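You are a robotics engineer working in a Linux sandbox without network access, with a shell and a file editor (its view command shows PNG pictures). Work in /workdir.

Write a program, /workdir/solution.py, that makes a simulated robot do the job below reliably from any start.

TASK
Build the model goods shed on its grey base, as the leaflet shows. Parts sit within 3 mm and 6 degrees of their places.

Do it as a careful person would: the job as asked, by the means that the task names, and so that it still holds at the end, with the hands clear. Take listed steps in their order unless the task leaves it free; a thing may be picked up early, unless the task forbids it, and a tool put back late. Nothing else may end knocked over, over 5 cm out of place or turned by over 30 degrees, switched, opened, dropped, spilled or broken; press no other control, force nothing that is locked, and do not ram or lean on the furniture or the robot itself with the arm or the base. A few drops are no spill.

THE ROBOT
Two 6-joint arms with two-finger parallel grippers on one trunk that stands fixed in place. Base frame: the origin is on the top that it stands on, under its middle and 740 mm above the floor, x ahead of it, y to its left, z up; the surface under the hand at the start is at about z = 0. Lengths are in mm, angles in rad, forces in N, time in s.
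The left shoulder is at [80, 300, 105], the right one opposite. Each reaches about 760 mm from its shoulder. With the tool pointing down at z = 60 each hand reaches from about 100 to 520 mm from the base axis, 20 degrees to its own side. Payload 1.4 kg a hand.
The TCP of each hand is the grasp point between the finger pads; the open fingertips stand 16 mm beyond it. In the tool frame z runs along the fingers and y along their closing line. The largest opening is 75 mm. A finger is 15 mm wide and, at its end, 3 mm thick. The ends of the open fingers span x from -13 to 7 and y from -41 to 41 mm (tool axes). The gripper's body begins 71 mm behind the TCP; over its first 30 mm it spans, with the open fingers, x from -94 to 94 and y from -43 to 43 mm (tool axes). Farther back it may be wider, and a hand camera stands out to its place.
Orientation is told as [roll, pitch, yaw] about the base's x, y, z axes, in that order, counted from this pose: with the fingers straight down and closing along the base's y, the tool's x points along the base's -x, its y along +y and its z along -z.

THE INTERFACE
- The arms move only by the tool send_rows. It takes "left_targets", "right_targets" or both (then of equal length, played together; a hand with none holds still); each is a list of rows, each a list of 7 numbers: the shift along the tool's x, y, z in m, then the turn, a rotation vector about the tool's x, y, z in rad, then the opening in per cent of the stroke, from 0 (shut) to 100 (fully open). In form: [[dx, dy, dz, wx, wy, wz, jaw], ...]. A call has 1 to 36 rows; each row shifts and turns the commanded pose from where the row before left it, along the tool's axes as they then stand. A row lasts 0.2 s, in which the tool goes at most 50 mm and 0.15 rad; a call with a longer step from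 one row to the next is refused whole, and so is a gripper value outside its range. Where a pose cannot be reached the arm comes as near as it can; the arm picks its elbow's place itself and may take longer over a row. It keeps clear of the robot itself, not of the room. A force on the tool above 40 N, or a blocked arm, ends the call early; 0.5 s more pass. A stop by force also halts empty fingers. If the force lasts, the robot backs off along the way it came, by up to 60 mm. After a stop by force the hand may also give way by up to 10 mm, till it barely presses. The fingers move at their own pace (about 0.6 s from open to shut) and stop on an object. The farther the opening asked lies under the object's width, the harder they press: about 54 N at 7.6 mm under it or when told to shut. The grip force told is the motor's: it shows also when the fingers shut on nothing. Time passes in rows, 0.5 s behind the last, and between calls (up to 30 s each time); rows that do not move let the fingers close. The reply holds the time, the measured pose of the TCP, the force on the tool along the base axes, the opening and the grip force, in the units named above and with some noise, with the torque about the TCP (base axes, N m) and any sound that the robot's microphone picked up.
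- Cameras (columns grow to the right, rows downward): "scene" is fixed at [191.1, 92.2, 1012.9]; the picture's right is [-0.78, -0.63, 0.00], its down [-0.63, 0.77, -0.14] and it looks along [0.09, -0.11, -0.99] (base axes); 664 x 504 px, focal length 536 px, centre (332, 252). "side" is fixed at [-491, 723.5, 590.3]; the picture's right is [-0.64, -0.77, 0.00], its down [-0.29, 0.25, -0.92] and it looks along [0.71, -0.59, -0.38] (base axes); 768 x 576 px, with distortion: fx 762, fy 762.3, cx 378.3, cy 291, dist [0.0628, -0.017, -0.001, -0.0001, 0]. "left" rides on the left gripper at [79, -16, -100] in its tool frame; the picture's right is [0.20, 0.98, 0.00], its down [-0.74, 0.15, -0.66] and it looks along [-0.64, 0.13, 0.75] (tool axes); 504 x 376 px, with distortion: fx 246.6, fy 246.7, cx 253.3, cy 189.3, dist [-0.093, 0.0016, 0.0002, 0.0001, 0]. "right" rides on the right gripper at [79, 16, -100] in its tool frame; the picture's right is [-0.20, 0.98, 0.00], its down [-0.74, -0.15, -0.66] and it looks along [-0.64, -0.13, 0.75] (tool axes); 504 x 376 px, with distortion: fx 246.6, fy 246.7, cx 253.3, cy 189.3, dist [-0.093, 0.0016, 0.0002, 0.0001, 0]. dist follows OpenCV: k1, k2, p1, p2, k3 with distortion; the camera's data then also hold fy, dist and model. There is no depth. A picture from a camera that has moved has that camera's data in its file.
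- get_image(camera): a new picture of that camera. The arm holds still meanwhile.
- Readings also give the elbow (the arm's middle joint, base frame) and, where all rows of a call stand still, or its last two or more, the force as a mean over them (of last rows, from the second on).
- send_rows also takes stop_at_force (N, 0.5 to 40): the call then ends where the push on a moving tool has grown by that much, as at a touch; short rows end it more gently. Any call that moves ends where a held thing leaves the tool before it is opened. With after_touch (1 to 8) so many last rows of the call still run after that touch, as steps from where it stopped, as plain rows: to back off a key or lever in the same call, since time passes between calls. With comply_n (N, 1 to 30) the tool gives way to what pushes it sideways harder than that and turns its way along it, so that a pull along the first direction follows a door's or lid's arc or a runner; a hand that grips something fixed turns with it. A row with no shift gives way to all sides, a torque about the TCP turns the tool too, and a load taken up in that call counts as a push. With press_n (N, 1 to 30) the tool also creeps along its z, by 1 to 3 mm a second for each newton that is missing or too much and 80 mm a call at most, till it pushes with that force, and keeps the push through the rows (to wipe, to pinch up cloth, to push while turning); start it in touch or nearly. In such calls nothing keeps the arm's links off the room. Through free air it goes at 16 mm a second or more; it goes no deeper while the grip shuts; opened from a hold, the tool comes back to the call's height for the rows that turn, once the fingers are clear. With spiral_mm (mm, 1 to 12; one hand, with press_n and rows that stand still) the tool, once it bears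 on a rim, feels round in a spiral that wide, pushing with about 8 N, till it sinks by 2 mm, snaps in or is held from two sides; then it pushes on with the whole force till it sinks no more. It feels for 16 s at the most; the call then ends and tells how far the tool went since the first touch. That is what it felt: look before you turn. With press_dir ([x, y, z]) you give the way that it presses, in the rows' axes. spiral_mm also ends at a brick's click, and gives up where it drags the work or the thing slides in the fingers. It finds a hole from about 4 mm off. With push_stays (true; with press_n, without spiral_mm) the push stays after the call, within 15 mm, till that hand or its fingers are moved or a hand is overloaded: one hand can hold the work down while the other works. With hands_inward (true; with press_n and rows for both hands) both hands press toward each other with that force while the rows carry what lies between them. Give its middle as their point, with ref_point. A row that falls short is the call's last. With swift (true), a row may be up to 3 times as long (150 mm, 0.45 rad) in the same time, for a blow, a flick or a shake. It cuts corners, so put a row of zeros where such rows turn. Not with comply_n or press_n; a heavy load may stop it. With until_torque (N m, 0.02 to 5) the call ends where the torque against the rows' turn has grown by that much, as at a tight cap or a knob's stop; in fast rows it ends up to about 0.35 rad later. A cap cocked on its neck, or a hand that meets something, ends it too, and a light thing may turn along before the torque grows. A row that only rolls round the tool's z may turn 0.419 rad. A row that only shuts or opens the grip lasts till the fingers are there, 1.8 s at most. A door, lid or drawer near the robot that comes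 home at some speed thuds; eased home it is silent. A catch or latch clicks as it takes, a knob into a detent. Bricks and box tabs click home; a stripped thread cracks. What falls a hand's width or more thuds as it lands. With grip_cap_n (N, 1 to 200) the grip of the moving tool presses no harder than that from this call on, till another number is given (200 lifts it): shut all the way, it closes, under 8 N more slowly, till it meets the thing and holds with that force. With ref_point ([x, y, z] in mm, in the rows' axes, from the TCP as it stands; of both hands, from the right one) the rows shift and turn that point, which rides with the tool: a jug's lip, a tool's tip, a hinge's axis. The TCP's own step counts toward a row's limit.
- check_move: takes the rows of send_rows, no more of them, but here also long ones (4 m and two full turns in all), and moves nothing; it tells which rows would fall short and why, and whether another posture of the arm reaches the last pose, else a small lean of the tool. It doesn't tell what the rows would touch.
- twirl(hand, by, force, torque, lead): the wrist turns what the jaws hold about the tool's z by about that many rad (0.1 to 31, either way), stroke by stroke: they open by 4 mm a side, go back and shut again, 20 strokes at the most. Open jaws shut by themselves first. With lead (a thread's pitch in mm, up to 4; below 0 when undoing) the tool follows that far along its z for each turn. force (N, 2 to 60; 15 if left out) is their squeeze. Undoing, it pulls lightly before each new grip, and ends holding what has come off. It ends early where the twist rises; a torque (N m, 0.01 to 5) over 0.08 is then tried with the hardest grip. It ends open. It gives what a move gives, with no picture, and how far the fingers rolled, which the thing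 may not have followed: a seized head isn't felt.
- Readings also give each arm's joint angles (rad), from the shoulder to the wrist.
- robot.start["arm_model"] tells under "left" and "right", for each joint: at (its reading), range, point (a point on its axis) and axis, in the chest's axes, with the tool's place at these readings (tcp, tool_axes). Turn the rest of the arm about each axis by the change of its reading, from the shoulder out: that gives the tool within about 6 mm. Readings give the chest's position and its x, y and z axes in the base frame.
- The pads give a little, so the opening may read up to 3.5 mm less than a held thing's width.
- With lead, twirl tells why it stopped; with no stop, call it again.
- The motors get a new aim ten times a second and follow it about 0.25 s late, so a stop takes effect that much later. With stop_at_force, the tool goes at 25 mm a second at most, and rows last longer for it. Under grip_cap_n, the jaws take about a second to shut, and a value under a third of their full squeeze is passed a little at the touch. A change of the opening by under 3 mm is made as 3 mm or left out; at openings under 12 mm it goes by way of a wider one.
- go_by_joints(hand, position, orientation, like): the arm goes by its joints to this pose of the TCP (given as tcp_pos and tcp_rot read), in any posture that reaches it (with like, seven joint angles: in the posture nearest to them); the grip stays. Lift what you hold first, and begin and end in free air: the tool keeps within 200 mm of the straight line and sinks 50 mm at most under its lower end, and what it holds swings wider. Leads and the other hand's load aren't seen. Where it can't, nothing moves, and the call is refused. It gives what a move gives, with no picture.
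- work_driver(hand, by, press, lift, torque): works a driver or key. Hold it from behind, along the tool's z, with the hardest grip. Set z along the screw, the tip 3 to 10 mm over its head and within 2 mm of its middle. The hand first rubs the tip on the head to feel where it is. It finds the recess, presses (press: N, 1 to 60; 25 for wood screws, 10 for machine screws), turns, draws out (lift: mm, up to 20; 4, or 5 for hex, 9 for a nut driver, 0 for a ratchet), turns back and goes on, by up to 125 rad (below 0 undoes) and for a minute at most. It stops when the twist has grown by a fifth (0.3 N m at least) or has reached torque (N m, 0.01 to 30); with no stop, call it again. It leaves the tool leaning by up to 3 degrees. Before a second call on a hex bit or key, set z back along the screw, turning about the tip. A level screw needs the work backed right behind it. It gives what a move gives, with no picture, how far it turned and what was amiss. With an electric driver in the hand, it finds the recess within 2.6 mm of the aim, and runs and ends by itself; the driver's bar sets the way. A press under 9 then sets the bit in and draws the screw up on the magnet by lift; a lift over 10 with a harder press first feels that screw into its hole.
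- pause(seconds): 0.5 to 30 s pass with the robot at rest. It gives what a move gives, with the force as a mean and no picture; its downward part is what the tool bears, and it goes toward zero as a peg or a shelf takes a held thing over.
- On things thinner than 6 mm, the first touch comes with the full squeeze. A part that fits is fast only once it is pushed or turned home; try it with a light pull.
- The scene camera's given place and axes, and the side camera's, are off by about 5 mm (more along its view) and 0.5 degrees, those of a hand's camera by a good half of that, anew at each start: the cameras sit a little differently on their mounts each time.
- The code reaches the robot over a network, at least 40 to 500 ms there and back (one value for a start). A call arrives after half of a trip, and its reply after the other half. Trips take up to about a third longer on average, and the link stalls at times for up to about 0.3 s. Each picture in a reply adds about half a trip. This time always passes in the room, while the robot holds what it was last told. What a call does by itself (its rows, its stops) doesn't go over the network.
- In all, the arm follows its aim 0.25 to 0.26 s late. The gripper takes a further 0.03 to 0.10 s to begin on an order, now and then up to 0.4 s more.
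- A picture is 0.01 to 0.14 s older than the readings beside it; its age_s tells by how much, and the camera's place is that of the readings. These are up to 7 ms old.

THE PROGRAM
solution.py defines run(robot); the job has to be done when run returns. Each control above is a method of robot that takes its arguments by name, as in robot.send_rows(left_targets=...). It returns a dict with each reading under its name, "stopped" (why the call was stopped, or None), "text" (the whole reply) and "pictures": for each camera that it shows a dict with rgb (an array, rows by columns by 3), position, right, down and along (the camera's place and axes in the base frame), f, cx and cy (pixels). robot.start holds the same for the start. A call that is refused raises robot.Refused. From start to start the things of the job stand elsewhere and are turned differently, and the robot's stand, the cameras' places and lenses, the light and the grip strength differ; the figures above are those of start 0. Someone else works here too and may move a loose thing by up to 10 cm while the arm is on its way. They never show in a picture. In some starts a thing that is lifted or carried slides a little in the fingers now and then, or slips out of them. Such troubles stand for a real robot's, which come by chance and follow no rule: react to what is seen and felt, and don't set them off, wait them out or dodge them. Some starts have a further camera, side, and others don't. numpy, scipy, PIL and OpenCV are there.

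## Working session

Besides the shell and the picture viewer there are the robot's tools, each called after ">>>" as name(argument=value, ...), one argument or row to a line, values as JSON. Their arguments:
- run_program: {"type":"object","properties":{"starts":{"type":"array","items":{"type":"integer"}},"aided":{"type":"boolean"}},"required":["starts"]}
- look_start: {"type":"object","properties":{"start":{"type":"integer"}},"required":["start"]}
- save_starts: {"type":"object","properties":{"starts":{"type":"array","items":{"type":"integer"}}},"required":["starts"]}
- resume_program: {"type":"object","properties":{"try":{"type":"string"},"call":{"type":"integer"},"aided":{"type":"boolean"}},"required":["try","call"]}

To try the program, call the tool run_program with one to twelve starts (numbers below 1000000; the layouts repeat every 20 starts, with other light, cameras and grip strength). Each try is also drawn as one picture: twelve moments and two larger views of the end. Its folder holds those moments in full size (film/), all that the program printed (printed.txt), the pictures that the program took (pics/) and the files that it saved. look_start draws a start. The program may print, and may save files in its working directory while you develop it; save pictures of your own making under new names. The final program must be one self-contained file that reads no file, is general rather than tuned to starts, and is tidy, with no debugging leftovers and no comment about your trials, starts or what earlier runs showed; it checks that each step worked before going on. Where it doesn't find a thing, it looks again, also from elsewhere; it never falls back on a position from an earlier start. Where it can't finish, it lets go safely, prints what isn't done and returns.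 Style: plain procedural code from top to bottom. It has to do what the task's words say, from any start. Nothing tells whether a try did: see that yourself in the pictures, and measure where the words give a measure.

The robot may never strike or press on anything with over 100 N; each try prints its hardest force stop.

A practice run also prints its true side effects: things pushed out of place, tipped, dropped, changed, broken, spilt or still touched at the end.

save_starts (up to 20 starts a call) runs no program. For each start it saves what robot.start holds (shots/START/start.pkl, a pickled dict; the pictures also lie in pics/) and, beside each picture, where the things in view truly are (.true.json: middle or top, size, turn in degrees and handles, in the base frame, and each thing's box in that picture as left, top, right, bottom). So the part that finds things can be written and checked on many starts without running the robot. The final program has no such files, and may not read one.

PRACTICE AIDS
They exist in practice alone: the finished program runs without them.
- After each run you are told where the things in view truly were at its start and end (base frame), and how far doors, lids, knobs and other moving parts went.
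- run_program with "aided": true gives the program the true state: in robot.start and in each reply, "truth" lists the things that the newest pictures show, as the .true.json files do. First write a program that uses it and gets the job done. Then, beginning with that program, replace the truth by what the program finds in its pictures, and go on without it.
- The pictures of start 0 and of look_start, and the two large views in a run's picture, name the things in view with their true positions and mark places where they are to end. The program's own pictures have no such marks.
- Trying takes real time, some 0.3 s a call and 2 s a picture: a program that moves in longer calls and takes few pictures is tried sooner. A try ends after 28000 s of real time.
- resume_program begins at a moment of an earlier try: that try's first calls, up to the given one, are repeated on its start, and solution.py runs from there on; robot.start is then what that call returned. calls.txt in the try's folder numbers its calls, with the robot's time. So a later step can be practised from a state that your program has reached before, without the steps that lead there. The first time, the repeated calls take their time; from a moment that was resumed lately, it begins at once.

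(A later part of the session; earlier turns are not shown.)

```bash
cd /workdir; cat dev/src/a_math.py dev/src/b_shapes.py dev/src/c_parts.py dev/src/d_map.py
```

```text
"""Builds the model goods shed as its leaflet shows. Lengths are in mm, angles in rad.

The fixed camera finds the parts. The hand cameras then fit solid models of the parts to the
edges in their pictures, which tells where the hand, the held part and its seat truly are.
"""
import itertools

import cv2
import numpy as np
from scipy.spatial import ConvexHull
from scipy.spatial.transform import Rotation

DEG = np.pi / 180
RANDOM = np.random.default_rng(1)


# ---------------------------------------------------------------- poses

def rotation(vector):
    return cv2.Rodrigues(np.asarray(vector, float))[0]


def rotation_vector(R):
    return Rotation.from_matrix(R).as_rotvec()


def pose(R, p=(0, 0, 0)):
    T = np.zeros(np.shape(R)[:-2] + (4, 4))
    T[..., :3, :3], T[..., :3, 3], T[..., 3, 3] = R, p, 1
    return T


def turn(axis, angles):
    """The poses that are turned by these angles about the axis "x", "y" or "z"."""
    i, j = {"x": (1, 2), "y": (2, 0), "z": (0, 1)}[axis]
    T = np.zeros(np.shape(angles) + (4, 4)) + np.eye(4)
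    T[..., i, i] = T[..., j, j] = np.cos(angles)
    T[..., j, i], T[..., i, j] = np.sin(angles), -np.sin(angles)
    return T


def at(x=0.0, y=0.0, z=0.0, yaw=0.0):
    T = turn("z", yaw)
    T[..., 0, 3], T[..., 1, 3], T[..., 2, 3] = x, y, z
    return T


def inverse(T):
    return np.linalg.inv(T)


def apply(T, points):
    return np.asarray(points, float) @ np.swapaxes(T[..., :3, :3], -1, -2) + T[..., None, :3, 3]


def nudge(six):
    """The pose of a shift and a turn."""
    return pose(rotation(six[3:]), six[:3])


def offset(A, B):
    """The shift and turn that lead from pose A to pose B, in the axes of A."""
    D = inverse(A) @ B
    return np.r_[D[:3, 3], rotation_vector(D[:3, :3])]


def yaw_of(T):
    return np.arctan2(T[1, 0] - T[0, 1], T[0, 0] + T[1, 1])


def lean_of(T):
    return np.arccos(np.clip(T[2, 2], -1, 1))


def spread(x, y, z, roll, pitch, yaw):
    """The covariance of a pose, from deviations in mm and degrees."""
    return np.diag(np.square([x, y, z, roll * DEG, pitch * DEG, yaw * DEG]))


def length(v):
    return np.linalg.norm(v, axis=-1)


def unit(v):
    return v / np.maximum(length(v), 1e-9)[..., None]


# ---------------------------------------------------------------- solid models

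# The usual colour of each paint on a face that looks up, and on an upright face.
PAINTS = {
    "table": ((224, 184, 154), (224, 184, 154)),
    "mat": ((105, 110, 76), (105, 110, 76)),
    "stone": ((170, 137, 114), (54, 37, 22)),
    "hole": ((76, 56, 42), (36, 24, 16)),
    "step": ((222, 175, 129), (120, 85, 55)),
    "rack": ((152, 100, 53), (71, 38, 11)),
    "post": ((58, 31, 19), (48, 23, 12)),
    "brick": ((150, 58, 34), (92, 28, 12)),
    "cream": ((203, 157, 118), (122, 87, 53)),
    "green": ((70, 72, 36), (40, 38, 12)),
    "pane": ((90, 62, 44), (62, 39, 24)),
    "beam": ((148, 93, 46), (80, 45, 15)),
    "slate": ((75, 61, 56), (44, 31, 26)),
    "ridge": ((169, 69, 32), (98, 26, 8)),
    "lead": ((102, 79, 68), (58, 39, 29)),
    "zinc": ((190, 150, 120), (120, 89, 62)),
    "lid": ((88, 72, 68), (60, 46, 42)),
    "flue": ((128, 90, 56), (90, 60, 35)),
    "soot": ((72, 38, 24), (40, 22, 12)),
    "clay": ((203, 104, 55), (107, 36, 7)),
    "blue": ((75, 83, 99), (36, 36, 45)),
    "paper": ((202, 166, 139), (202, 166, 139)),
    "print": ((132, 101, 79), (132, 101, 79)),
    "ink": ((70, 49, 37), (70, 49, 37)),
    "finger": ((52, 36, 27), (46, 31, 22)),
}
PAINT_NAMES = list(PAINTS)
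PAINT_COLOURS = np.array(list(PAINTS.values()), float)


def solid(points, paint):
    """The convex solid round these points."""
    points = np.array(points, float)
    hull = ConvexHull(points)
    planes = hull.equations[np.unique(hull.equations.round(4) + 0.0, axis=0, return_index=True)[1]]
    corners = points[hull.vertices]
    lies_on = np.abs(corners @ planes[:, :3].T + planes[:, 3]) < 0.02
    edges = [(corners[i], corners[j]) for i, j in itertools.combinations(range(len(corners)), 2)
             if (lies_on[i] & lies_on[j]).sum() > 1]
    bounds = np.c_[np.r_[np.eye(3), -np.eye(3)], np.r_[-corners.max(0), corners.min(0)]]
    faces = np.c_[points[hull.simplices].reshape(-1, 9), hull.equations[:, :3], np.full(len(hull.simplices), PAINT_NAMES.index(paint))]
    return {"planes": planes, "paint": PAINT_NAMES.index(paint), "edges": edges, "corners": corners, "faces": faces,
            "fence": np.unique(np.r_[planes, bounds].round(4) + 0.0, axis=0)}


def box(xs, ys, zs, paint):
    return solid(list(itertools.product(xs, ys, zs)), paint)


def stack(levels, paint):
    """The solid round level oblongs on the z axis, each given by its length, width and height."""
    return solid([(a * x / 2, b * y / 2, z) for x, y, z in levels for a in (-1, 1) for b in (-1, 1)], paint)


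def block(x, y, zs, paint):
    """A box of this length and width, centred on the z axis."""
    return stack([(x, y, z) for z in zs], paint)


def drum(radius, zs, paint, chamfer=0.0, sides=20):
    rings = {(radius - chamfer, zs[0]), (radius, zs[0] + chamfer), (radius, zs[1])}
    return solid([(r * np.cos(a), r * np.sin(a), z) for a in np.arange(sides) * 2 * np.pi / sides for r, z in rings], paint)


def prism(xs, section, paint):
    """A section in y and z, mirrored in y and drawn out along x."""
    return solid([(x, side * y, z) for x in xs for y, z in section for side in (-1, 1)], paint)


def plate(outline, thickness, paint):
    """An outline in x and z, made thick along y."""
    return solid([(x, y, z) for x, z in outline for y in (-thickness / 2, thickness / 2)], paint)


def faint(part):
    """The same solid with edges too soft to be fitted."""
    return {**part, "edges": []}


def pierced(xs, ys, zs, holes, floor, paint, floor_paint="hole"):
    """A slab with oblong holes (x0, x1, y0, y1) that reach down to the floor, as boxes."""
    solids = [box(xs, ys, (zs[0], floor), paint)]
    cuts = sorted({*ys, *(y for hole in holes for y in hole[2:])})
    for y0, y1 in zip(cuts, cuts[1:]):
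        gaps = sorted(x for hole in holes if hole[2] <= y0 < hole[3] for x in hole[:2])
        ends = [xs[0], *gaps, xs[1]]
        solids += [box(span, (y0, y1), (floor, zs[1]), paint) for span in zip(ends[::2], ends[1::2])]
    return solids + [box(hole[:2], hole[2:], (floor, floor + 0.05), floor_paint) for hole in holes]


def along_edges(solids, pitch):
    """Points strewn along the edges of solids, each with its edge's direction and number."""
    strewn = []
    for number, (a, b) in enumerate(edge for s in solids for edge in s["edges"]):
        count = int(length(b - a) / pitch + 0.3)
        strewn += [(*(a + (b - a) * (k + 0.5) / count), *unit(b - a), number) for k in range(count)]
    return np.reshape(strewn, (-1, 7))


def over_faces(solids, count=1500):
    """Points strewn evenly over the faces of solids, each with its face's normal and paint."""
    faces = np.concatenate([s["faces"] for s in solids])
    areas = length(np.cross(faces[:, 3:6] - faces[:, :3], faces[:, 6:9] - faces[:, :3]))
    faces = RANDOM.choice(faces, count, p=areas / areas.sum())
    return np.c_[np.einsum("nk,nkc->nc", RANDOM.dirichlet((1, 1, 1), count), faces[:, :9].reshape(-1, 3, 3)), faces[:, 9:]]


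def shape(solids, hulls=None, pitch=1.5, above=-1e3):
    """Packs solids for ray casting and for fitting their edges above this height.
    The hulls are plainer solids to keep clear of."""
    width = max(len(s["planes"]) for s in solids)
    planes = np.tile([0, 0, 0, -1.0], (len(solids), width, 1))
    for i, s in enumerate(solids):
        planes[i, :len(s["planes"])] = s["planes"]

    def outside(points):
        return (np.einsum("nc,skc->nsk", points, planes[..., :3]) + planes[..., 3]).max(2).min(1) > -0.02

    strewn, skin = along_edges(solids, pitch), over_faces(solids)
    strewn, skin = strewn[outside(strewn[:, :3]) & (strewn[:, 2] > above)], skin[outside(skin[:, :3] + 0.04 * skin[:, 3:6])]
    corners = np.concatenate([s["corners"] for s in solids])
    low, high = corners.min(0), corners.max(0)
    hulls = [box(*zip(low, high), "lead")] if hulls is None else hulls
    return {"planes": planes, "paints": np.array([s["paint"] for s in solids]), "strewn": strewn, "skin": skin,
            "low": low, "high": high, "hulls": [s["fence"] for s in hulls], "pieces": [s["fence"] for s in solids],
            "outline": np.concatenate([along_edges(hulls, 16.0)[:, :3], *(s["corners"] for s in hulls)])}


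# ---------------------------------------------------------------- the kit

FINGER_SECTIONS = [(13.7, 7, -4, -0.3, 2.5), (0.2, 7.5, -15.8, -0.5, 4.5), (-13.5, 7.5, -27.9, 0.3, 7),
                   (-57.7, 7.6, -68.0, 3.2, 25.0), (-62.0, 7.6, -90.0, 3.2, 25.0)]  # z, front, back, inside, outside
SOCKETS = [(x, y) for x in (-78, -10, 58) for y in (-40, 40)]
RACK_HOLES = [(x, y) for x in (25, -25) for y in (48, 0, -48)]
RACK_SLOTS = {"door": (-69, -48), "window 1": (-23, -48), "window 2": (23, -48), "plain": (69, -48),
              "partition": (-69, 42), "gable 1": (0, 42), "gable 2": (69, 42)}
RACKED = {**{f"post {number}": ("post rack", at(*hole, 4)) for number, hole in enumerate(RACK_HOLES, 1)},
          **{name: ("wall rack", at(*slot, 4, np.pi / 2)) for name, slot in RACK_SLOTS.items()}}
LOOSE = ("base", "roof", "beam", "chimney", "barrel", "vent", "pot")
DECK = 18.0


def finger(side):
    solids = [solid([(x, side * y, z) for z, *xy in pair for x in xy[:2] for y in xy[2:]], "finger")
              for pair in zip(FINGER_SECTIONS, FINGER_SECTIONS[1:])]
    return shape(solids + [box((-90, 9), sorted((-60 * side, 25 * side)), (-100, -60), "finger")], above=-45)


def oblongs(middles, x_size, y_size):
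    return [(x - x_size / 2, x + x_size / 2, y - y_size / 2, y + y_size / 2) for x, y in middles]


def base():
    slab = pierced((-101.9, 101.9), (-61.9, 61.9), (0, DECK), oblongs(SOCKETS, 16.7, 16.7), 5, "stone")
    step = box((-63.9, -24.2), (-57.9, -48.7), (DECK, 20), "step")
    return shape([*slab, step], [block(204, 124, (0, DECK), "stone")], above=1)


def wall_rack():
    slots = list(RACK_SLOTS.values())
    return shape(pierced((-81.9, 81.9), (-85, 85), (0, 13.7), oblongs(slots[:4], 7.6, 61.1) + oblongs(slots[4:], 7.6, 73.3), 4, "rack"))


def post():
    ribs = [(3.5, 14), (3.5, 70), (5, 74.5)]
    solids = [block(16, 16, (0, 14), "post"), stack([(8.6, 8.6, 14), (8.6, 8.6, 70), (7.8, 7.8, 74.5)], "post")]
    return shape(solids + [solid([(a * x, b * y, z) for w, z in ribs for x in (w, 8) for y in (w, 8)], "post")
                           for a in (-1, 1) for b in (-1, 1)])


def panel(*joinery):
    return shape([block(58.8, 5.5, (0, 61), "cream"), block(55.9, 5.6, (0, 59.2), "brick"), *joinery])


def notched(half, eaves, peak, notch, floor, thickness, paint):
    """The solids of a gable-shaped plate with a notch in its peak."""
    wall = [(side * x, z) for x, z in ((half, 0), (half, eaves), (notch, floor)) for side in (-1, 1)]
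    horns = [[(side * half, eaves), (side * notch, peak), (side * notch, eaves)] for side in (-1, 1)]
    return [plate(outline, thickness, paint) for outline in (wall, *horns)]


def gable(thickness, *facing):
    hull = plate([(side * x, z) for x, z in ((35.5, 0), (35.5, 71.3), (5.5, 92.2)) for side in (-1, 1)], 6, "cream")
    return shape([*notched(35.4, 71.2, 92.2, 5.5, 80, thickness, "cream"), *facing], [hull])


def roof():
    slopes = [solid([(x, a * y, z) for x in (-82, 82) for y, z in ((56.2, 4.2), (54, 0), (0, 43.1), (0, 39.7))], "slate") for a in (-1, 1)]
    ridge = [prism(xs, ((6, 39.1), (6, 47.8), (3.2, 50.3)), "ridge") for xs in ((-82, -62), (-36, 36), (62, 82))]
    collars = [part for x, dx, dy in ((-47, 14.9, 10.9), (50, 13.9, 13.9))
               for part in pierced((x - dx, x + dx), (-dy, dy), (34, 52.1), oblongs([(x, 0)], 2 * dx - 6.7, 2 * dy - 6.7), 43.2, "lead", "lead")]
    hulls = [prism((-82, 82), ((56, 0), (56, 3), (0, 42)), "slate"), block(164, 12, (38, 50), "ridge")]
    return shape(slopes + ridge + collars, hulls + [box((x - 14, x + 14), (-14, 14), (34, 52), "lead") for x in (-49, 49)])


def leaflet():
    def patch(ys, heights, proud, paint):
        return solid(apply(turn("y", 30 * DEG), list(itertools.product((-proud, 1), ys, heights))), paint)

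    sketches = [patch((y - 30, y + 30), (h - 18, h + 18), 0.1, "print") for y in (-150, -50, 50, 150) for h in (38, 125, 213)]
    return shape([patch((-211, 211), (1.2, 303), 0, "paper"), patch((-196.5, -105.8), (17.5, 73), 0.2, "ink"),
                  *map(faint, [patch((-85, -10), (22, 72), 0.2, "ink"), *sketches])],
                 [plate([(-3, 0), (149, 266), (250, 0)], 427, "paper")], pitch=4.0)


FINGERS = {side: finger(side) for side in (-1, 1)}
FORMS = {
    "mat": shape([block(326, 640, (0.4, 0.7), "mat")], pitch=4.0),
    "leaflet": leaflet(),
    "base": base(),
    "post rack": shape(pierced((-41.9, 41.9), (-67.8, 67.8), (0, 13.7), oblongs(RACK_HOLES, 18.1, 18.1), 4, "rack")),
    "wall rack": wall_rack(),
    "post": post(),
    "plain": panel(),
    "window": panel(faint(block(26.3, 5.9, (25.2, 49.7), "pane")), block(29, 9.7, (22.7, 25.2), "cream")),
    "door": panel(block(30.1, 6.4, (0, 42.5), "green"), block(33.9, 11.4, (42.5, 47), "cream")),
    "gable": gable(5.5, *notched(34, 70.1, 89.7, 5.7, 76.7, 5.6, "brick")),
    "partition": gable(5.85),
    "beam": shape([prism((-76, 76), ((4.1, 0), (5, 4), (5, 11.4), (0, 15)), "beam")]),
    "roof": roof(),
    "chimney": shape([stack([(17.9, 17.9, 0), (19.8, 19.8, 1), (19.8, 19.8, 8.9)], "cream"), block(19.8, 19.8, (8.9, 32.8), "brick"),
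                      block(21.8, 21.8, (32.8, 41.7), "cream"), drum(6.4, (41.7, 41.75), "flue")]),
    "vent": shape([stack([(19.6, 11.9, 0), (22, 14.3, 1.2), (22, 14.3, 24.5)], "zinc"), faint(block(18.3, 14.4, (10.3, 21.1), "pane")),
                   stack([(25.4, 16.9, 24.5), (11, 0, 31)], "lid")]),
    "barrel": shape([drum(10.7, (0, 29.8), "blue", 1.0)]),
    "pot": shape([drum(6.05, (0, 20), "clay", 1.5), drum(6.7, (20, 22), "clay"), faint(drum(4.2, (22, 22.05), "soot"))]),
}
# In how many ways each kind of thing looks the same when it is turned about its upright axis, if not in two.
WAYS = {"post": 4, "chimney": 4, "barrel": 36, "pot": 18, "roof": 1, "base": 1, "wall rack": 1}


def kind_of(name):
    return name.rstrip(" 0123456789")


def symmetries(name):
    ways = WAYS.get(kind_of(name), 2)
    return turn("z", np.arange(ways) * 2 * np.pi / ways)


# ---------------------------------------------------------------- the map

# Every thing, arm and camera is a frame with a pose in its parent. COV tells how sure all these
# poses are: each frame has six rows in it, and so has each set of an arm's joint errors.
FRAMES = {}
COV = np.zeros((330, 330))


def put(name, T, cov, parent=None, form=None):
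    """Enters a frame anew, forgetting what was known of its pose."""
    frame = FRAMES.setdefault(name, {"rows": slice(6 * len(FRAMES), 6 * len(FRAMES) + 6), "form": form})
    rows = frame["rows"]
    frame.update(T=T, parent=parent, gain=np.eye(len(COV))[rows], errors=np.zeros(6), absent=False, sure=False)
    COV[rows, :] = COV[:, rows] = 0
    COV[rows, rows] = cov


def loosen(name, cov):
    rows = FRAMES[name]["rows"]
    COV[rows, rows] += cov


def lineage(name):
    return [name] + lineage(FRAMES[name]["parent"]) if name else []


def where(name, seen_from=None):
    frame = FRAMES[name]
    T = where(frame["parent"]) @ frame["T"] if frame["parent"] else frame["T"]
    return inverse(where(seen_from)) @ T if seen_from else T


def things():
    return [name for name, frame in FRAMES.items() if frame["form"] and not any(FRAMES[other]["absent"] for other in lineage(name))]


def family(name):
    """A thing and all that stands on it."""
    return [other for other in things() if name in lineage(other)]


def scenery():
    """The things that do not ride on a hand."""
    return [name for name in things() if not set(lineage(name)) & set(HANDS)]


def rates(name, seen_from=None):
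    """How the pose of a frame, as seen from another, changes with each row of the map."""
    total = np.zeros((6, len(COV)))
    for other in set(lineage(name)) ^ set(lineage(seen_from)):
        X = where(name, other)
        back = X[:3, :3].T
        carried = np.block([[back, back @ np.cross(np.eye(3), X[:3, 3]).T], [np.zeros((3, 3)), back]])
        total += (1 if other in lineage(name) else -1) * carried @ FRAMES[other]["gain"]
    return total


def doubt(name, seen_from=None):
    """The deviations of the pose of a frame, as seen from another."""
    A = rates(name, seen_from)
    return np.sqrt(np.diag(A @ COV @ A.T))


def hang(name, parent):
    """From now on the frame moves with this parent."""
    A, rows = rates(name, parent), FRAMES[name]["rows"]
    COV[rows, :] = A @ COV
    COV[:, rows] = COV @ A.T
    FRAMES[name].update(T=where(name, parent), parent=parent)


def correct(step):
    """Nudges all frames and joint errors by their rows of this step."""
    for frame in FRAMES.values():
        frame["T"] = frame["T"] @ nudge(step[frame["rows"]])
        frame["errors"] = frame["errors"] + step[frame["rows"]]
    for hand in HANDS:
        place_arm(hand)


def learn(A, misses, cov):
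    """Takes in that the quantities with the rates A are larger by these misses than mapped."""
    gain = COV @ A.T @ np.linalg.inv(A @ COV @ A.T + cov)
    COV[:] -= gain @ A @ COV
    COV[:] = (COV + COV.T) / 2
    correct(gain @ misses)


def settle(name, T, deviations, seen_from=None):
    """Takes in that a frame has this pose, within these deviations in its own axes."""
    learn(rates(name, seen_from), offset(where(name, seen_from), T), spread(*deviations))


def remember():
    return COV.copy(), {name: dict(frame) for name, frame in FRAMES.items()}


def recall(memory):
    COV[:] = memory[0]
    for name, frame in memory[1].items():
        FRAMES[name].update(frame)
```

```bash
cd /workdir; cat dev/src/e_vision.py dev/src/f_arms.py
```

```text
# ---------------------------------------------------------------- pictures and rays

POINT_DOUBT, LINE_DOUBT = 0.55, 0.2  # pixels
TONE_AXES = np.array([[0.58, 0.58, 0.58], [2.13, -2.13, 0], [1.23, 1.23, -2.46]], np.float32).T
GAMMA = 1.7  # on this scale of brightness a blurred edge is steepest where it truly lies
MODEL_DOUBT = spread(0.08, 0.08, 0.08, 0.05, 0.05, 0.05)


def camera_pose(picture):
    left, _, right = np.linalg.svd(np.c_[picture["right"], picture["down"], picture["along"]])
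    return pose(left @ right, picture["position"])


def make_view(name, picture):
    rgb = picture["rgb"].astype(np.float32)
    return {"camera": name, "rgb": rgb, "size": np.array(rgb.shape[1::-1]), "slopes": {},
            "focal": np.array([picture["f"], picture.get("fy", picture["f"])]),
            "centre": np.array([picture["cx"], picture["cy"]]),
            "dist": np.array(picture.get("dist", np.zeros(5)), float)}


def distort(view, xy):
    k1, k2, p1, p2, k3 = view["dist"]
    x, y = xy[..., 0], xy[..., 1]
    r2 = np.minimum(x * x + y * y, 3.0)
    gain = 1 + r2 * (k1 + r2 * (k2 + r2 * k3))
    return np.stack([x * gain + 2 * p1 * x * y + p2 * (r2 + 2 * x * x),
                     y * gain + 2 * p2 * x * y + p1 * (r2 + 2 * y * y)], -1)


def project(view, points):
    """The pixels of points that are given in the camera's axes."""
    return distort(view, points[..., :2] / np.maximum(points[..., 2:], 1.0)) * view["focal"] + view["centre"]


def rays(view, pixels):
    """The directions, in the camera's axes and with z = 1, of these pixels."""
    wanted = (pixels - view["centre"]) / view["focal"]
    xy = wanted.copy()
    for _ in range(12):
        xy += wanted - distort(view, xy)
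    return np.concatenate([xy, np.ones_like(xy[..., :1])], -1)


def cast(C, directions, names):
    """What rays from the camera pose C meet first: depth, index into names, usual colour, and colours in light and in shade."""
    count = len(directions)
    falling = directions @ C[2, :3]
    depth = np.where(falling < -1e-3, (-0.3 - C[2, 3]) / np.minimum(falling, -1e-3), 1e4)
    owner, paint, upward = np.full(count, -1), np.zeros(count, int), np.ones(count)
    for index, name in enumerate(names):
        form, T = FRAMES[name]["form"], where(name)
        local = inverse(T) @ C
        origin, ways = local[:3, 3], directions @ local[:3, :3].T + 1e-9
        a, b = (form["low"] - 0.1 - origin) / ways, (form["high"] + 0.1 - origin) / ways
        enter, leave = np.minimum(a, b).max(1), np.maximum(a, b).min(1)
        near = np.flatnonzero((enter < leave) & (leave > 0) & (enter < depth))
        if not len(near):
            continue
        normals = form["planes"][..., :3]
        rate = (ways[near] @ normals.reshape(-1, 3).T).reshape(len(near), *normals.shape[:2]) + 1e-12
        reach = -(normals @ origin + form["planes"][..., 3]) / rate
        entering = np.where(rate < 0, reach, -1e9)
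        enter = entering.max(2)
        enter[(enter > np.where(rate > 0, reach, 1e9).min(2)) | (enter < 0)] = 1e9
        first, each = enter.argmin(1), np.arange(len(near))
        hit = enter[each, first] < depth[near]
        face, chosen = entering[each, first].argmax(1)[hit], near[hit]
        depth[chosen], owner[chosen] = enter[each, first][hit], index
        paint[chosen] = form["paints"][first[hit]]
        upward[chosen] = normals[first[hit], face] @ T[2, :3]
    lit = np.clip(upward * 2, 0, 2).round()[:, None] / 2
    return depth, owner, PAINT_COLOURS[paint, 0] * lit + PAINT_COLOURS[paint, 1] * (1 - lit), PAINT_COLOURS[paint]


def tone(rgb):
    """Colours as brightness and two hues, on a scale where a step is the same in light and shade."""
    return np.log(rgb + 25.0) @ TONE_AXES


def bare_table(points):
    """Whether the table at these points is free of other people's work."""
    if "mat" not in FRAMES:
        return np.ones(len(points), bool)
    return (np.abs(points[:, 1] - where("mat")[1, 3]) < 350) & (points[:, 0] > 0) & (points[:, 0] < 800)


def expected_edges(view, names, spacing=3.0):
    """The edge points of these things that the camera should see, with the colours on either side."""
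    C, everything = where(view["camera"]), things()
    found = []
    for index, name in enumerate(names):
        strewn, T = FRAMES[name]["form"]["strewn"], inverse(C) @ where(name)
        seen = apply(T, strewn[:, :3])
        pixels = project(view, seen)
        along = project(view, seen + 0.5 * strewn[:, 3:6] @ T[:3, :3].T) - pixels
        keep = (seen[:, 2] > 15) & (pixels > 3).all(1) & (pixels < view["size"] - 4).all(1)
        keep &= length(along) * seen[:, 2] > 0.08 * view["focal"][0]
        found.append(np.c_[np.full(len(seen), index), strewn[:, :3], seen, pixels, unit(along)[:, ::-1] * (1, -1), strewn[:, 6]][keep])
    found = np.concatenate(found)
    cells = np.c_[found[:, 0], found[:, 7:9] // spacing, found[:, 6] // 4, np.abs(found[:, 9]) // 0.25]
    found = found[np.unique(cells.astype(int) @ [10 ** 11, 10 ** 8, 10 ** 5, 10, 1], return_index=True)[1]]
    found = found[cast(C, found[:, 4:7] / found[:, 6:7], everything)[0] > found[:, 6] - 0.4]
    pixels, across = found[:, 7:9], found[:, 9:11]
    steps = np.array([-2.2, -0.15, 0.15, 2.2])[:, None, None]
    directions = rays(view, (pixels + steps * across).reshape(-1, 2))
    depth, owner, colour, extremes = cast(C, directions, everything)
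    unknown = (owner < 0) & (depth > np.tile(found[:, 6], 4) + 80) & ~bare_table(apply(C, directions * depth[:, None]))
    owner, colour, extremes = owner.reshape(4, -1), colour.reshape(4, -1, 3), extremes.reshape(4, -1, 2, 3)
    jumps = length(np.diff(colour, axis=0))
    own = np.array([everything.index(name) for name in names])[found[:, 0].astype(int)]
    shaded = np.where((owner == own)[..., None], extremes[:, :, 1], colour)
    changes = np.stack([tone(each[2]) - tone(each[1]) for each in (colour, extremes[:, :, 0], shaded)], 1)
    changes = np.where(length(changes)[..., None] > 0.25, changes, changes[:, :1])
    keep = (length(changes[:, 0]) > 0.6) & (jumps[1] > 2.5 * np.maximum(jumps[0], jumps[2])) & (owner[1:3] == own).any(0)
    keep &= ~unknown.reshape(4, -1).any(0)
    _, line, crowd = np.unique(found[keep, 0] * 1e4 + found[keep, 11], return_inverse=True, return_counts=True)
    return {"names": names, "index": found[keep, 0].astype(int), "points": found[keep, 1:4],
            "doubt": np.sqrt(POINT_DOUBT ** 2 + crowd[line] * LINE_DOUBT ** 2),
            "across": across[keep], "changes": changes[keep].astype(np.float32)}


def edge_pixels(view, edges):
    """The pixels of the edge points, and how they move with small nudges of their things."""
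    names, each = edges["names"], np.arange(len(edges["index"]))
    T = np.array([where(name, view["camera"]) for name in names])[edges["index"]]
    seen = apply(T, edges["points"][:, None])[:, 0]
    pixels = project(view, seen)
    shifts = np.stack([(project(view, seen + 0.01 * T[:, :3, k]) - pixels) / 0.01 for k in range(3)], -1)
    moves = np.zeros((len(each), len(names), 2, 6))
    moves[each, edges["index"]] = np.concatenate([shifts, np.cross(edges["points"][:, None], shifts)], -1)
    return pixels, moves.transpose(0, 2, 1, 3).reshape(len(each), 2, 6 * len(names))


def freedom(view, names):
    """How far these things may be off in the picture, as a root of their covariance, and the
    step of the map that goes with each of its columns."""
    A = np.concatenate([rates(name, view["camera"]) for name in names])
    root = np.linalg.cholesky(A @ COV @ A.T + np.kron(np.eye(len(names)), MODEL_DOUBT))
    return A, root, COV @ np.linalg.solve(root, A).T


def sample(image, pixels):
    pixels = pixels.astype(np.float32)
    return cv2.remap(image, pixels[..., 0], pixels[..., 1], cv2.INTER_LINEAR, borderMode=cv2.BORDER_REPLICATE)


def slopes(view, blur):
    """The change of tone along x and y over about four blur widths."""
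    if blur not in view["slopes"]:
        soft = cv2.GaussianBlur(tone(view["rgb"]), (0, 0), blur)
        view["slopes"][blur] = [cv2.Sobel(soft, cv2.CV_32F, dx, 1 - dx, scale=np.hypot(blur, 1.2) * 2.5 / 8) for dx in (1, 0)]
    return view["slopes"][blur]


def likeness(change, wanted):
    """From 0 to 1: how well changes of tone match the wanted ones in direction and size."""
    size = length(wanted)
    along = (change * wanted).sum(-1) / size
    aside = np.maximum((change * change).sum(-1) - along * along, 0)
    return np.clip(along / np.maximum(0.6 * size, 0.36), 0, 1) / (1 + aside / (0.2 + 0.12 * along * along))


def search(view, names):
    """The step of the map, within its doubt, that brings these things roughly onto the picture."""
    edges = expected_edges(view, names, 5.0)
    if len(edges["index"]) < 8:
        return np.zeros(len(COV))
    weights = 1 / np.sqrt(np.bincount(edges["index"])[edges["index"]] + 30.0)
    some = RANDOM.choice(len(weights), min(len(weights), 220), replace=False, p=weights / weights.sum())
    edges = {key: value if key == "names" else value[some] for key, value in edges.items()}
    pixels, moves = edge_pixels(view, edges)
    _, root, steps = freedom(view, names)
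    moves = moves.reshape(-1, len(root)) @ root
    _, sizes, axes = np.linalg.svd(moves / np.sqrt(len(pixels)), full_matrices=False)
    axes, sizes = axes[sizes > 0.25], sizes[sizes > 0.25]
    if not (sizes > 0.8).any():
        return np.zeros(len(COV))
    moves, wanted = moves @ axes.T, edges["changes"][:, 0]
    across = edges["across"].astype(np.float32)
    tries = RANDOM.normal(size=(1200, len(sizes))) * np.where(np.arange(len(sizes)) < 3, 1.3, 0.6)
    tries[0] = 0
    for blur in (4.0, 4.0, 2.5, 2.5, 1.5, 1.5, 1.0):
        if blur > 1.5 and blur > 0.8 * sizes[0]:
            continue
        spots = pixels + (tries @ moves.T).reshape(len(tries), -1, 2)
        dx, dy = slopes(view, blur)
        change = sample(dx, spots) * across[:, :1] + sample(dy, spots) * across[:, 1:]
        score = likeness(change, wanted).mean(1) - 0.004 * (tries ** 2).sum(1)
        best = tries[np.argsort(-score)[:12]]
        tries = np.repeat(best, 30, axis=0)
        tries += RANDOM.normal(size=tries.shape) * np.minimum(0.55 * blur / sizes, 0.6)
        tries[::30] = best
    return steps @ axes.T @ best[0]


def measure(view, edges, pixels, reach):
    """For each edge point, how far across it the picture's own edge lies, and how alike that is."""
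    across, steps = edges["across"], np.arange(-reach - 2, reach + 2.1, 0.5)
    spots = pixels[:, None] + steps[:, None] * across[:, None]
    along = across[:, None, ::-1] * (1, -1)
    line = sum(sample(view["rgb"], spots + k * along) for k in (-1.3, 0, 1.3)) / 3
    tones, line = tone(line), (line / 255) ** GAMMA
    alike = likeness((tones[:, 8:] - tones[:, :-8])[:, None], edges["changes"][:, :, None]).max(1)
    rise, way = line[:, 4:] + line[:, 3:-1] - line[:, 1:-3] - line[:, :-4], unit(line[:, 8:] - line[:, :-8])
    before, middle, after = [(rise[:, k:k + way.shape[1]] * way).sum(2) for k in (1, 2, 3)]
    worth = alike * ((middle >= before) & (middle > after))
    worth *= np.clip(middle / ((middle * alike).max(1, keepdims=True) + 1e-4), 0, 1) ** 0.5
    steps, each = steps[4:-4], np.arange(len(pixels))
    k = (worth * np.exp(-0.5 * (steps / (0.6 * reach)) ** 2)).argmax(1)
    between = 0.5 * (before - after)[each, k] / np.minimum((before - 2 * middle + after)[each, k], -1e-3)
    return steps[k] + 0.5 * np.clip(between, -1, 1), worth[each, k]


def agreement(view, name):
    """From 0 to 1: how closely the edges of a thing lie on the picture's, with short edges weighing as much as long ones."""
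    edges = expected_edges(view, [name])
    if len(edges["index"]) < 12:
        return 0.0
    misses, worth = measure(view, edges, edge_pixels(view, edges)[0], 2.5)
    return np.average(np.minimum(2 * worth, 1) * np.exp(-0.5 * (misses / 0.8) ** 2), weights=edges["doubt"] ** -2)


def fit(view, names):
    """Corrects the map till the edges of these things lie on the picture's.

    Returns, for each thing, how many edge points should show and which share of them does.
    """
    before, done = remember(), search(view, names)
    correct(done)
    for reach, softness in ((5.0, 1.5), (3.5, 0.8), (2.5, 0.5)):
        edges = expected_edges(view, names)
        if not len(edges["index"]):
            recall(before)
            return {name: (0, 0.0) for name in names}
        pixels, moves = edge_pixels(view, edges)
        misses, worth = measure(view, edges, pixels, reach)
        A, root, steps = freedom(view, names)
        moves = np.einsum("nc,nck->nk", edges["across"], moves)
        wanted, moves = misses + moves @ (A @ done), moves @ root
        for width in softness * np.array([3, 2, 1.4, 1, 1]):
            weights = (worth / edges["doubt"] / (1 + (misses / width) ** 2)) ** 2
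            known = np.eye(len(root)) + (moves.T * weights) @ moves
            best = np.linalg.solve(known, moves.T @ (weights * wanted))
            misses = wanted - moves @ best
        correct(steps @ best - done)
        done = steps @ best
    COV[:] -= steps @ (np.eye(len(root)) - np.linalg.inv(known)) @ steps.T
    counts = np.bincount(edges["index"], minlength=len(names))
    shown = np.bincount(edges["index"], (np.abs(misses) < 1.0) & (worth > 0.3), len(names))
    return dict(zip(names, zip(counts, shown / np.maximum(counts, 1))))


# ---------------------------------------------------------------- the arms

HANDS = {"left": 1, "right": -1}
ARMS = {}
FOOT = (60.0, 300.0, 105.0)
SHOULDER, UPPER_ARM, FOREARM, FOREARM_BEND, WRIST = 20.0, 264.0, 252.24, 0.2402, 74.1
DOWN = np.diag([-1.0, 1.0, -1.0, 1.0])
WRIST_TO_TCP = at(44.0, 0.0, 166.2)
LOWEST = np.array([-2.58, -1.536, 0.45, -1.536, -1.536, -2.059])
HIGHEST = np.array([2.58, 2.059, 3.054, 1.536, 1.536, 2.059])
FRICTION = np.array([0.005, 0.004, 0.014, 0.0095, 0.009, 0.009])  # how far each joint trails its aim
LOADED_FRICTION = np.array([0, 0.0128, 0, 0.013, 0.02, 0])  # and how much farther for each 300 mm of the hand's lever
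STROKE = 75.0
ERROR_KINDS = {"zero": [0.02, 0.04, 0.04, 0.05, 0.04, 0.03],
               "sag": [1e-4, 0.008, 0.008, 0.012, 0.012, 1e-4],
               "play": [0.003, 1e-4, 1e-4, 0.001, 0.001, 0.001]}
UNMODELLED = spread(1.0, 1.0, 1.0, 0.25, 0.25, 0.25)
JITTER = spread(0.4, 0.4, 0.3, 0.08, 0.08, 0.08)


def links(q):
    """The poses of upper arm, forearm, wrist and TCP on the arm's foot, at these joint angles."""
    q = np.moveaxis(q, -1, 0)
    upper = turn("z", q[0]) @ at(x=SHOULDER) @ turn("y", q[1])
    fore = upper @ at(z=UPPER_ARM) @ turn("y", q[2] - FOREARM_BEND)
    wrist = fore @ at(z=FOREARM) @ turn("y", q[3] + FOREARM_BEND) @ at(z=WRIST) @ turn("y", -np.pi)
    return upper, fore, wrist, wrist @ turn("x", q[4]) @ turn("z", q[5]) @ DOWN @ WRIST_TO_TCP


def joints_for(T):
    """The joint angles for these poses of the TCP on the arm's foot; nan where out of reach."""
    W = T @ inverse(WRIST_TO_TCP) @ DOWN
    heading = np.arctan2(W[..., 1, 3], W[..., 0, 3])
    M = turn("z", -heading) @ W
    pitch = np.arctan2(M[..., 0, 2], M[..., 2, 2]) + np.pi
    out, up = M[..., 0, 3] - SHOULDER - WRIST * np.sin(pitch), M[..., 2, 3] - WRIST * np.cos(pitch)
    cosine = (out ** 2 + up ** 2 - UPPER_ARM ** 2 - FOREARM ** 2) / (2 * UPPER_ARM * FOREARM)
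    bend = np.arccos(np.where(np.abs(cosine) < 1, cosine, np.nan))
    shoulder = np.arctan2(out, up) - np.arctan2(FOREARM * np.sin(bend), UPPER_ARM + FOREARM * np.cos(bend))
    return np.stack([heading, shoulder, bend + FOREARM_BEND, pitch - shoulder - bend - FOREARM_BEND,
                     np.arcsin(np.clip(-M[..., 1, 2], -1, 1)), np.arctan2(M[..., 1, 0], M[..., 1, 1])], -1)


def jacobian(q):
    """The shift and turn of the TCP, in the tool's axes, for each joint's turn."""
    D = inverse(links(q)[3]) @ links(q + 1e-5 * np.eye(6))[3]
    return np.c_[D[:, :3, 3], D[:, 2, 1], D[:, 0, 2], D[:, 1, 0]].T / 1e-5


def foot_of(hand):
    return at(FOOT[0], FOOT[1] * HANDS[hand], FOOT[2])


def joints_at(hand, T):
    """The true joint angles that bring the TCP to these poses of the map."""
    return joints_for(inverse(where(hand + " foot")) @ T @ inverse(FRAMES[hand]["T"]))


def error_sizes(q, side):
    """How strongly each kind of joint error acts: always, by the hand's lever, by the last move."""
    heights = apply(links(q + 1e-4 * np.eye(7, 6))[3], [(-30, 0, -110)])[:, 0, 2]
    return {"zero": np.ones(6), "sag": (heights[6] - heights[:6]) / 1e-4 / 300, "play": side}


def joint_errors(hand, q, side):
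    """How far the joints truly are from their readings."""
    return sum(FRAMES[f"{hand} {kind}"]["errors"] * size for kind, size in error_sizes(q, side).items())


def place_arm(hand):
    """Sets the arm's frame by its readings and by what is known of their errors."""
    arm = ARMS[hand]
    arm["q"] = arm["read"] + joint_errors(hand, arm["read"], arm["side"])
    sizes, J = error_sizes(arm["read"], arm["side"]), jacobian(arm["q"])
    FRAMES[hand + " arm"].update(T=links(arm["q"])[3],
                                 gain=sum(J * size @ FRAMES[f"{hand} {kind}"]["gain"] for kind, size in sizes.items()))


def room_in_joints(hand, q):
    """How far the joints stay inside their ranges, truly and by their readings."""
    read, lead = q - FRAMES[hand + " zero"]["errors"], FRICTION + 0.004
    room = np.minimum(np.minimum(q, read - lead) - LOWEST, HIGHEST - np.maximum(q, read + lead))
    return np.nan_to_num(room.min(-1), nan=-1.0)


def take_joints(hand, read):
    """Takes in new joint readings; what the error model misses fades as the posture changes."""
    arm, rows = ARMS[hand], FRAMES[hand]["rows"]
    way = length(read - arm["read"])
    if way > 0.003:
        kept = np.exp(-way / 0.8)
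        FRAMES[hand]["T"] = nudge(kept * offset(np.eye(4), FRAMES[hand]["T"]))
        COV[rows, :] *= kept
        COV[:, rows] *= kept
        loosen(hand, (1 - kept ** 2) * UNMODELLED + JITTER)
    arm["read"] = read
    place_arm(hand)


def read_pose(reply, hand):
    turned = Rotation.from_euler("xyz", reply[hand + "_tcp_rot"]).as_matrix()
    return pose(turned, reply[hand + "_tcp_pos"]) @ DOWN


def take_readings(reply):
    for hand, arm in ARMS.items():
        take_joints(hand, joints_for(inverse(foot_of(hand)) @ read_pose(reply, hand)))
        arm["opening"] = reply[hand + "_opening"]
        if arm["held"] and arm["opening"] < 0.7 * arm["width"] - 1.5:
            say("NOTE dropped", arm["held"], where(arm["held"])[:3, 3], reply["stopped"])
            hang(arm["held"], None)
            FRAMES[arm["held"]].update(absent=True, sure=False)
            arm["held"] = None
        for side in (-1, 1):
            put(f"{hand} finger {side}", at(y=side * arm["opening"] / 2), spread(0, 0.3, 0, 0, 0, 0), hand, FINGERS[side])


def enter_arms(start):
    for hand in HANDS:
        T = read_pose(start, hand)
        ARMS[hand] = {"read": joints_for(inverse(foot_of(hand)) @ T), "side": np.zeros(6), "bias": np.zeros(6), "band": FRICTION,
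                      "jaw": STROKE, "held": None}
        for kind, sizes in ERROR_KINDS.items():
            put(f"{hand} {kind}", np.eye(4), np.diag(np.square(sizes)))
        put(hand + " foot", foot_of(hand), spread(20, 20, 20, 0.4, 0.4, 0))
        put(hand + " arm", np.eye(4), np.zeros((6, 6)), hand + " foot")
        put(hand, np.eye(4), UNMODELLED, hand + " arm")
        put(hand + " grip", np.eye(4), np.zeros((6, 6)), hand)
        put(hand + " camera", inverse(T) @ camera_pose(start["pictures"][hand]), spread(2.2, 2.2, 2.8, 0.3, 0.3, 0.3), hand)
    take_readings(start)
    for hand in HANDS:
        settle(hand, where(hand), (6, 6, 6, 30, 30, 30))


# ---------------------------------------------------------------- moving

def set_aim(robot, hand):
    """Makes the pose that the arm reads its commanded pose, from which the next rows count."""
    arm = ARMS[hand]
    arm["aim"] = np.clip(arm["read"], LOWEST + 0.01, HIGHEST - 0.01)
    T = foot_of(hand) @ links(arm["aim"])[3] @ DOWN
    try:
        take_readings(robot.go_by_joints(hand=hand, position=T[:3, 3].tolist(),
                                         orientation=Rotation.from_matrix(T[:3, :3]).as_euler("xyz").tolist()))
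    except robot.Refused:
        pass


def send_aims(robot, hand, aims, rest, **options):
    """Plays these joint aims as rows. False if the robot ended that early."""
    arm, rows = ARMS[hand], []
    jaw = float(np.clip(arm["jaw"] / STROKE, 0, 1) * 100)
    for aim in aims:
        T = links(np.linspace(arm["aim"], aim, 9))[3]
        count = int(max(max(length(step[:3]) / 42, length(step[3:]) / 0.13) for step in map(offset, T, T[1:])) * 8) + 1
        T = links(np.linspace(arm["aim"], aim, count + 1))[3]
        rows += [[*(step * (0.001, 0.001, 0.001, 1, 1, 1)).tolist(), jaw] for step in map(offset, T, T[1:])]
        arm["aim"] = aim
    rows += [[0.0] * 6 + [jaw]] * rest
    for first in range(0, len(rows), 36):
        reply = robot.send_rows(**{hand + "_targets": rows[first:first + 36]}, **options)
        take_readings(reply)
        if reply["stopped"] or "out of reach" in reply["text"]:
            set_aim(robot, hand)
            return False
    return True


def friction(hand, q):
    return ARMS[hand]["band"] + LOADED_FRICTION * np.abs(error_sizes(q, 0)["sag"])


def aims_along(hand, path):
    """The aims that lead the true joints along a path: each leads its joint by the friction."""
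    arm = ARMS[hand]
    here, aim, aims = arm["q"], arm["aim"], []
    for q in path:
        moves = np.abs(q - here) > 0.0015
        side, band = np.where(moves, np.sign(q - here), arm["side"]), friction(hand, q)
        lead = side * band + arm["bias"] - joint_errors(hand, q - arm["q"] + arm["read"], side)
        if (side != arm["side"]).any():
            aims.append(np.where(moves, here + lead - 0.15 * side * band, aim))
        here, aim, arm["side"] = np.where(moves, q, here), np.where(moves, q + lead, aim), side
        aims.append(aim)
    return np.clip(aims, LOWEST + 0.003, HIGHEST - 0.003)


def follow(robot, hand, path, rest=3, free=True):
    """Leads the arm along a path of true joint angles; in free air, learns how far it trails."""
    arm = ARMS[hand]
    before = arm["read"]
    done = len(path) > 0 and not np.isnan(path).any() and send_aims(robot, hand, aims_along(hand, path), rest)
    if done and free and rest > 1:
        trailed = np.clip(arm["aim"] - arm["read"] - arm["side"] * friction(hand, arm["q"]) - arm["bias"], -0.008, 0.008)
        stuck = np.abs(arm["read"] - before) < 0.003
        arm["bias"] = arm["bias"] + np.where(stuck, 0.5 * (trailed * arm["side"] > 0), 0.2) * trailed
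        arm["band"] = np.clip(arm["band"] + 0.08 * ~stuck * trailed * arm["side"], FRICTION - 0.003, FRICTION + 0.005)
    return done


def line(hand, A, B, step=12.0):
    """The joint angles along a straight line of the TCP, without its first pose."""
    way = offset(A, B)
    count = int(max(length(way[:3]) / step, length(way[3:]) / 0.08)) + 1
    return joints_at(hand, np.array([A @ nudge(way * k / count) for k in range(1, count + 1)]))


def go_straight(robot, hand, T, step=12.0, **options):
    return follow(robot, hand, line(hand, where(hand), T, step), **options)


def set_jaws(robot, hand, opening, **options):
    ARMS[hand]["jaw"] = opening
    return send_aims(robot, hand, [], 2, **options)
```

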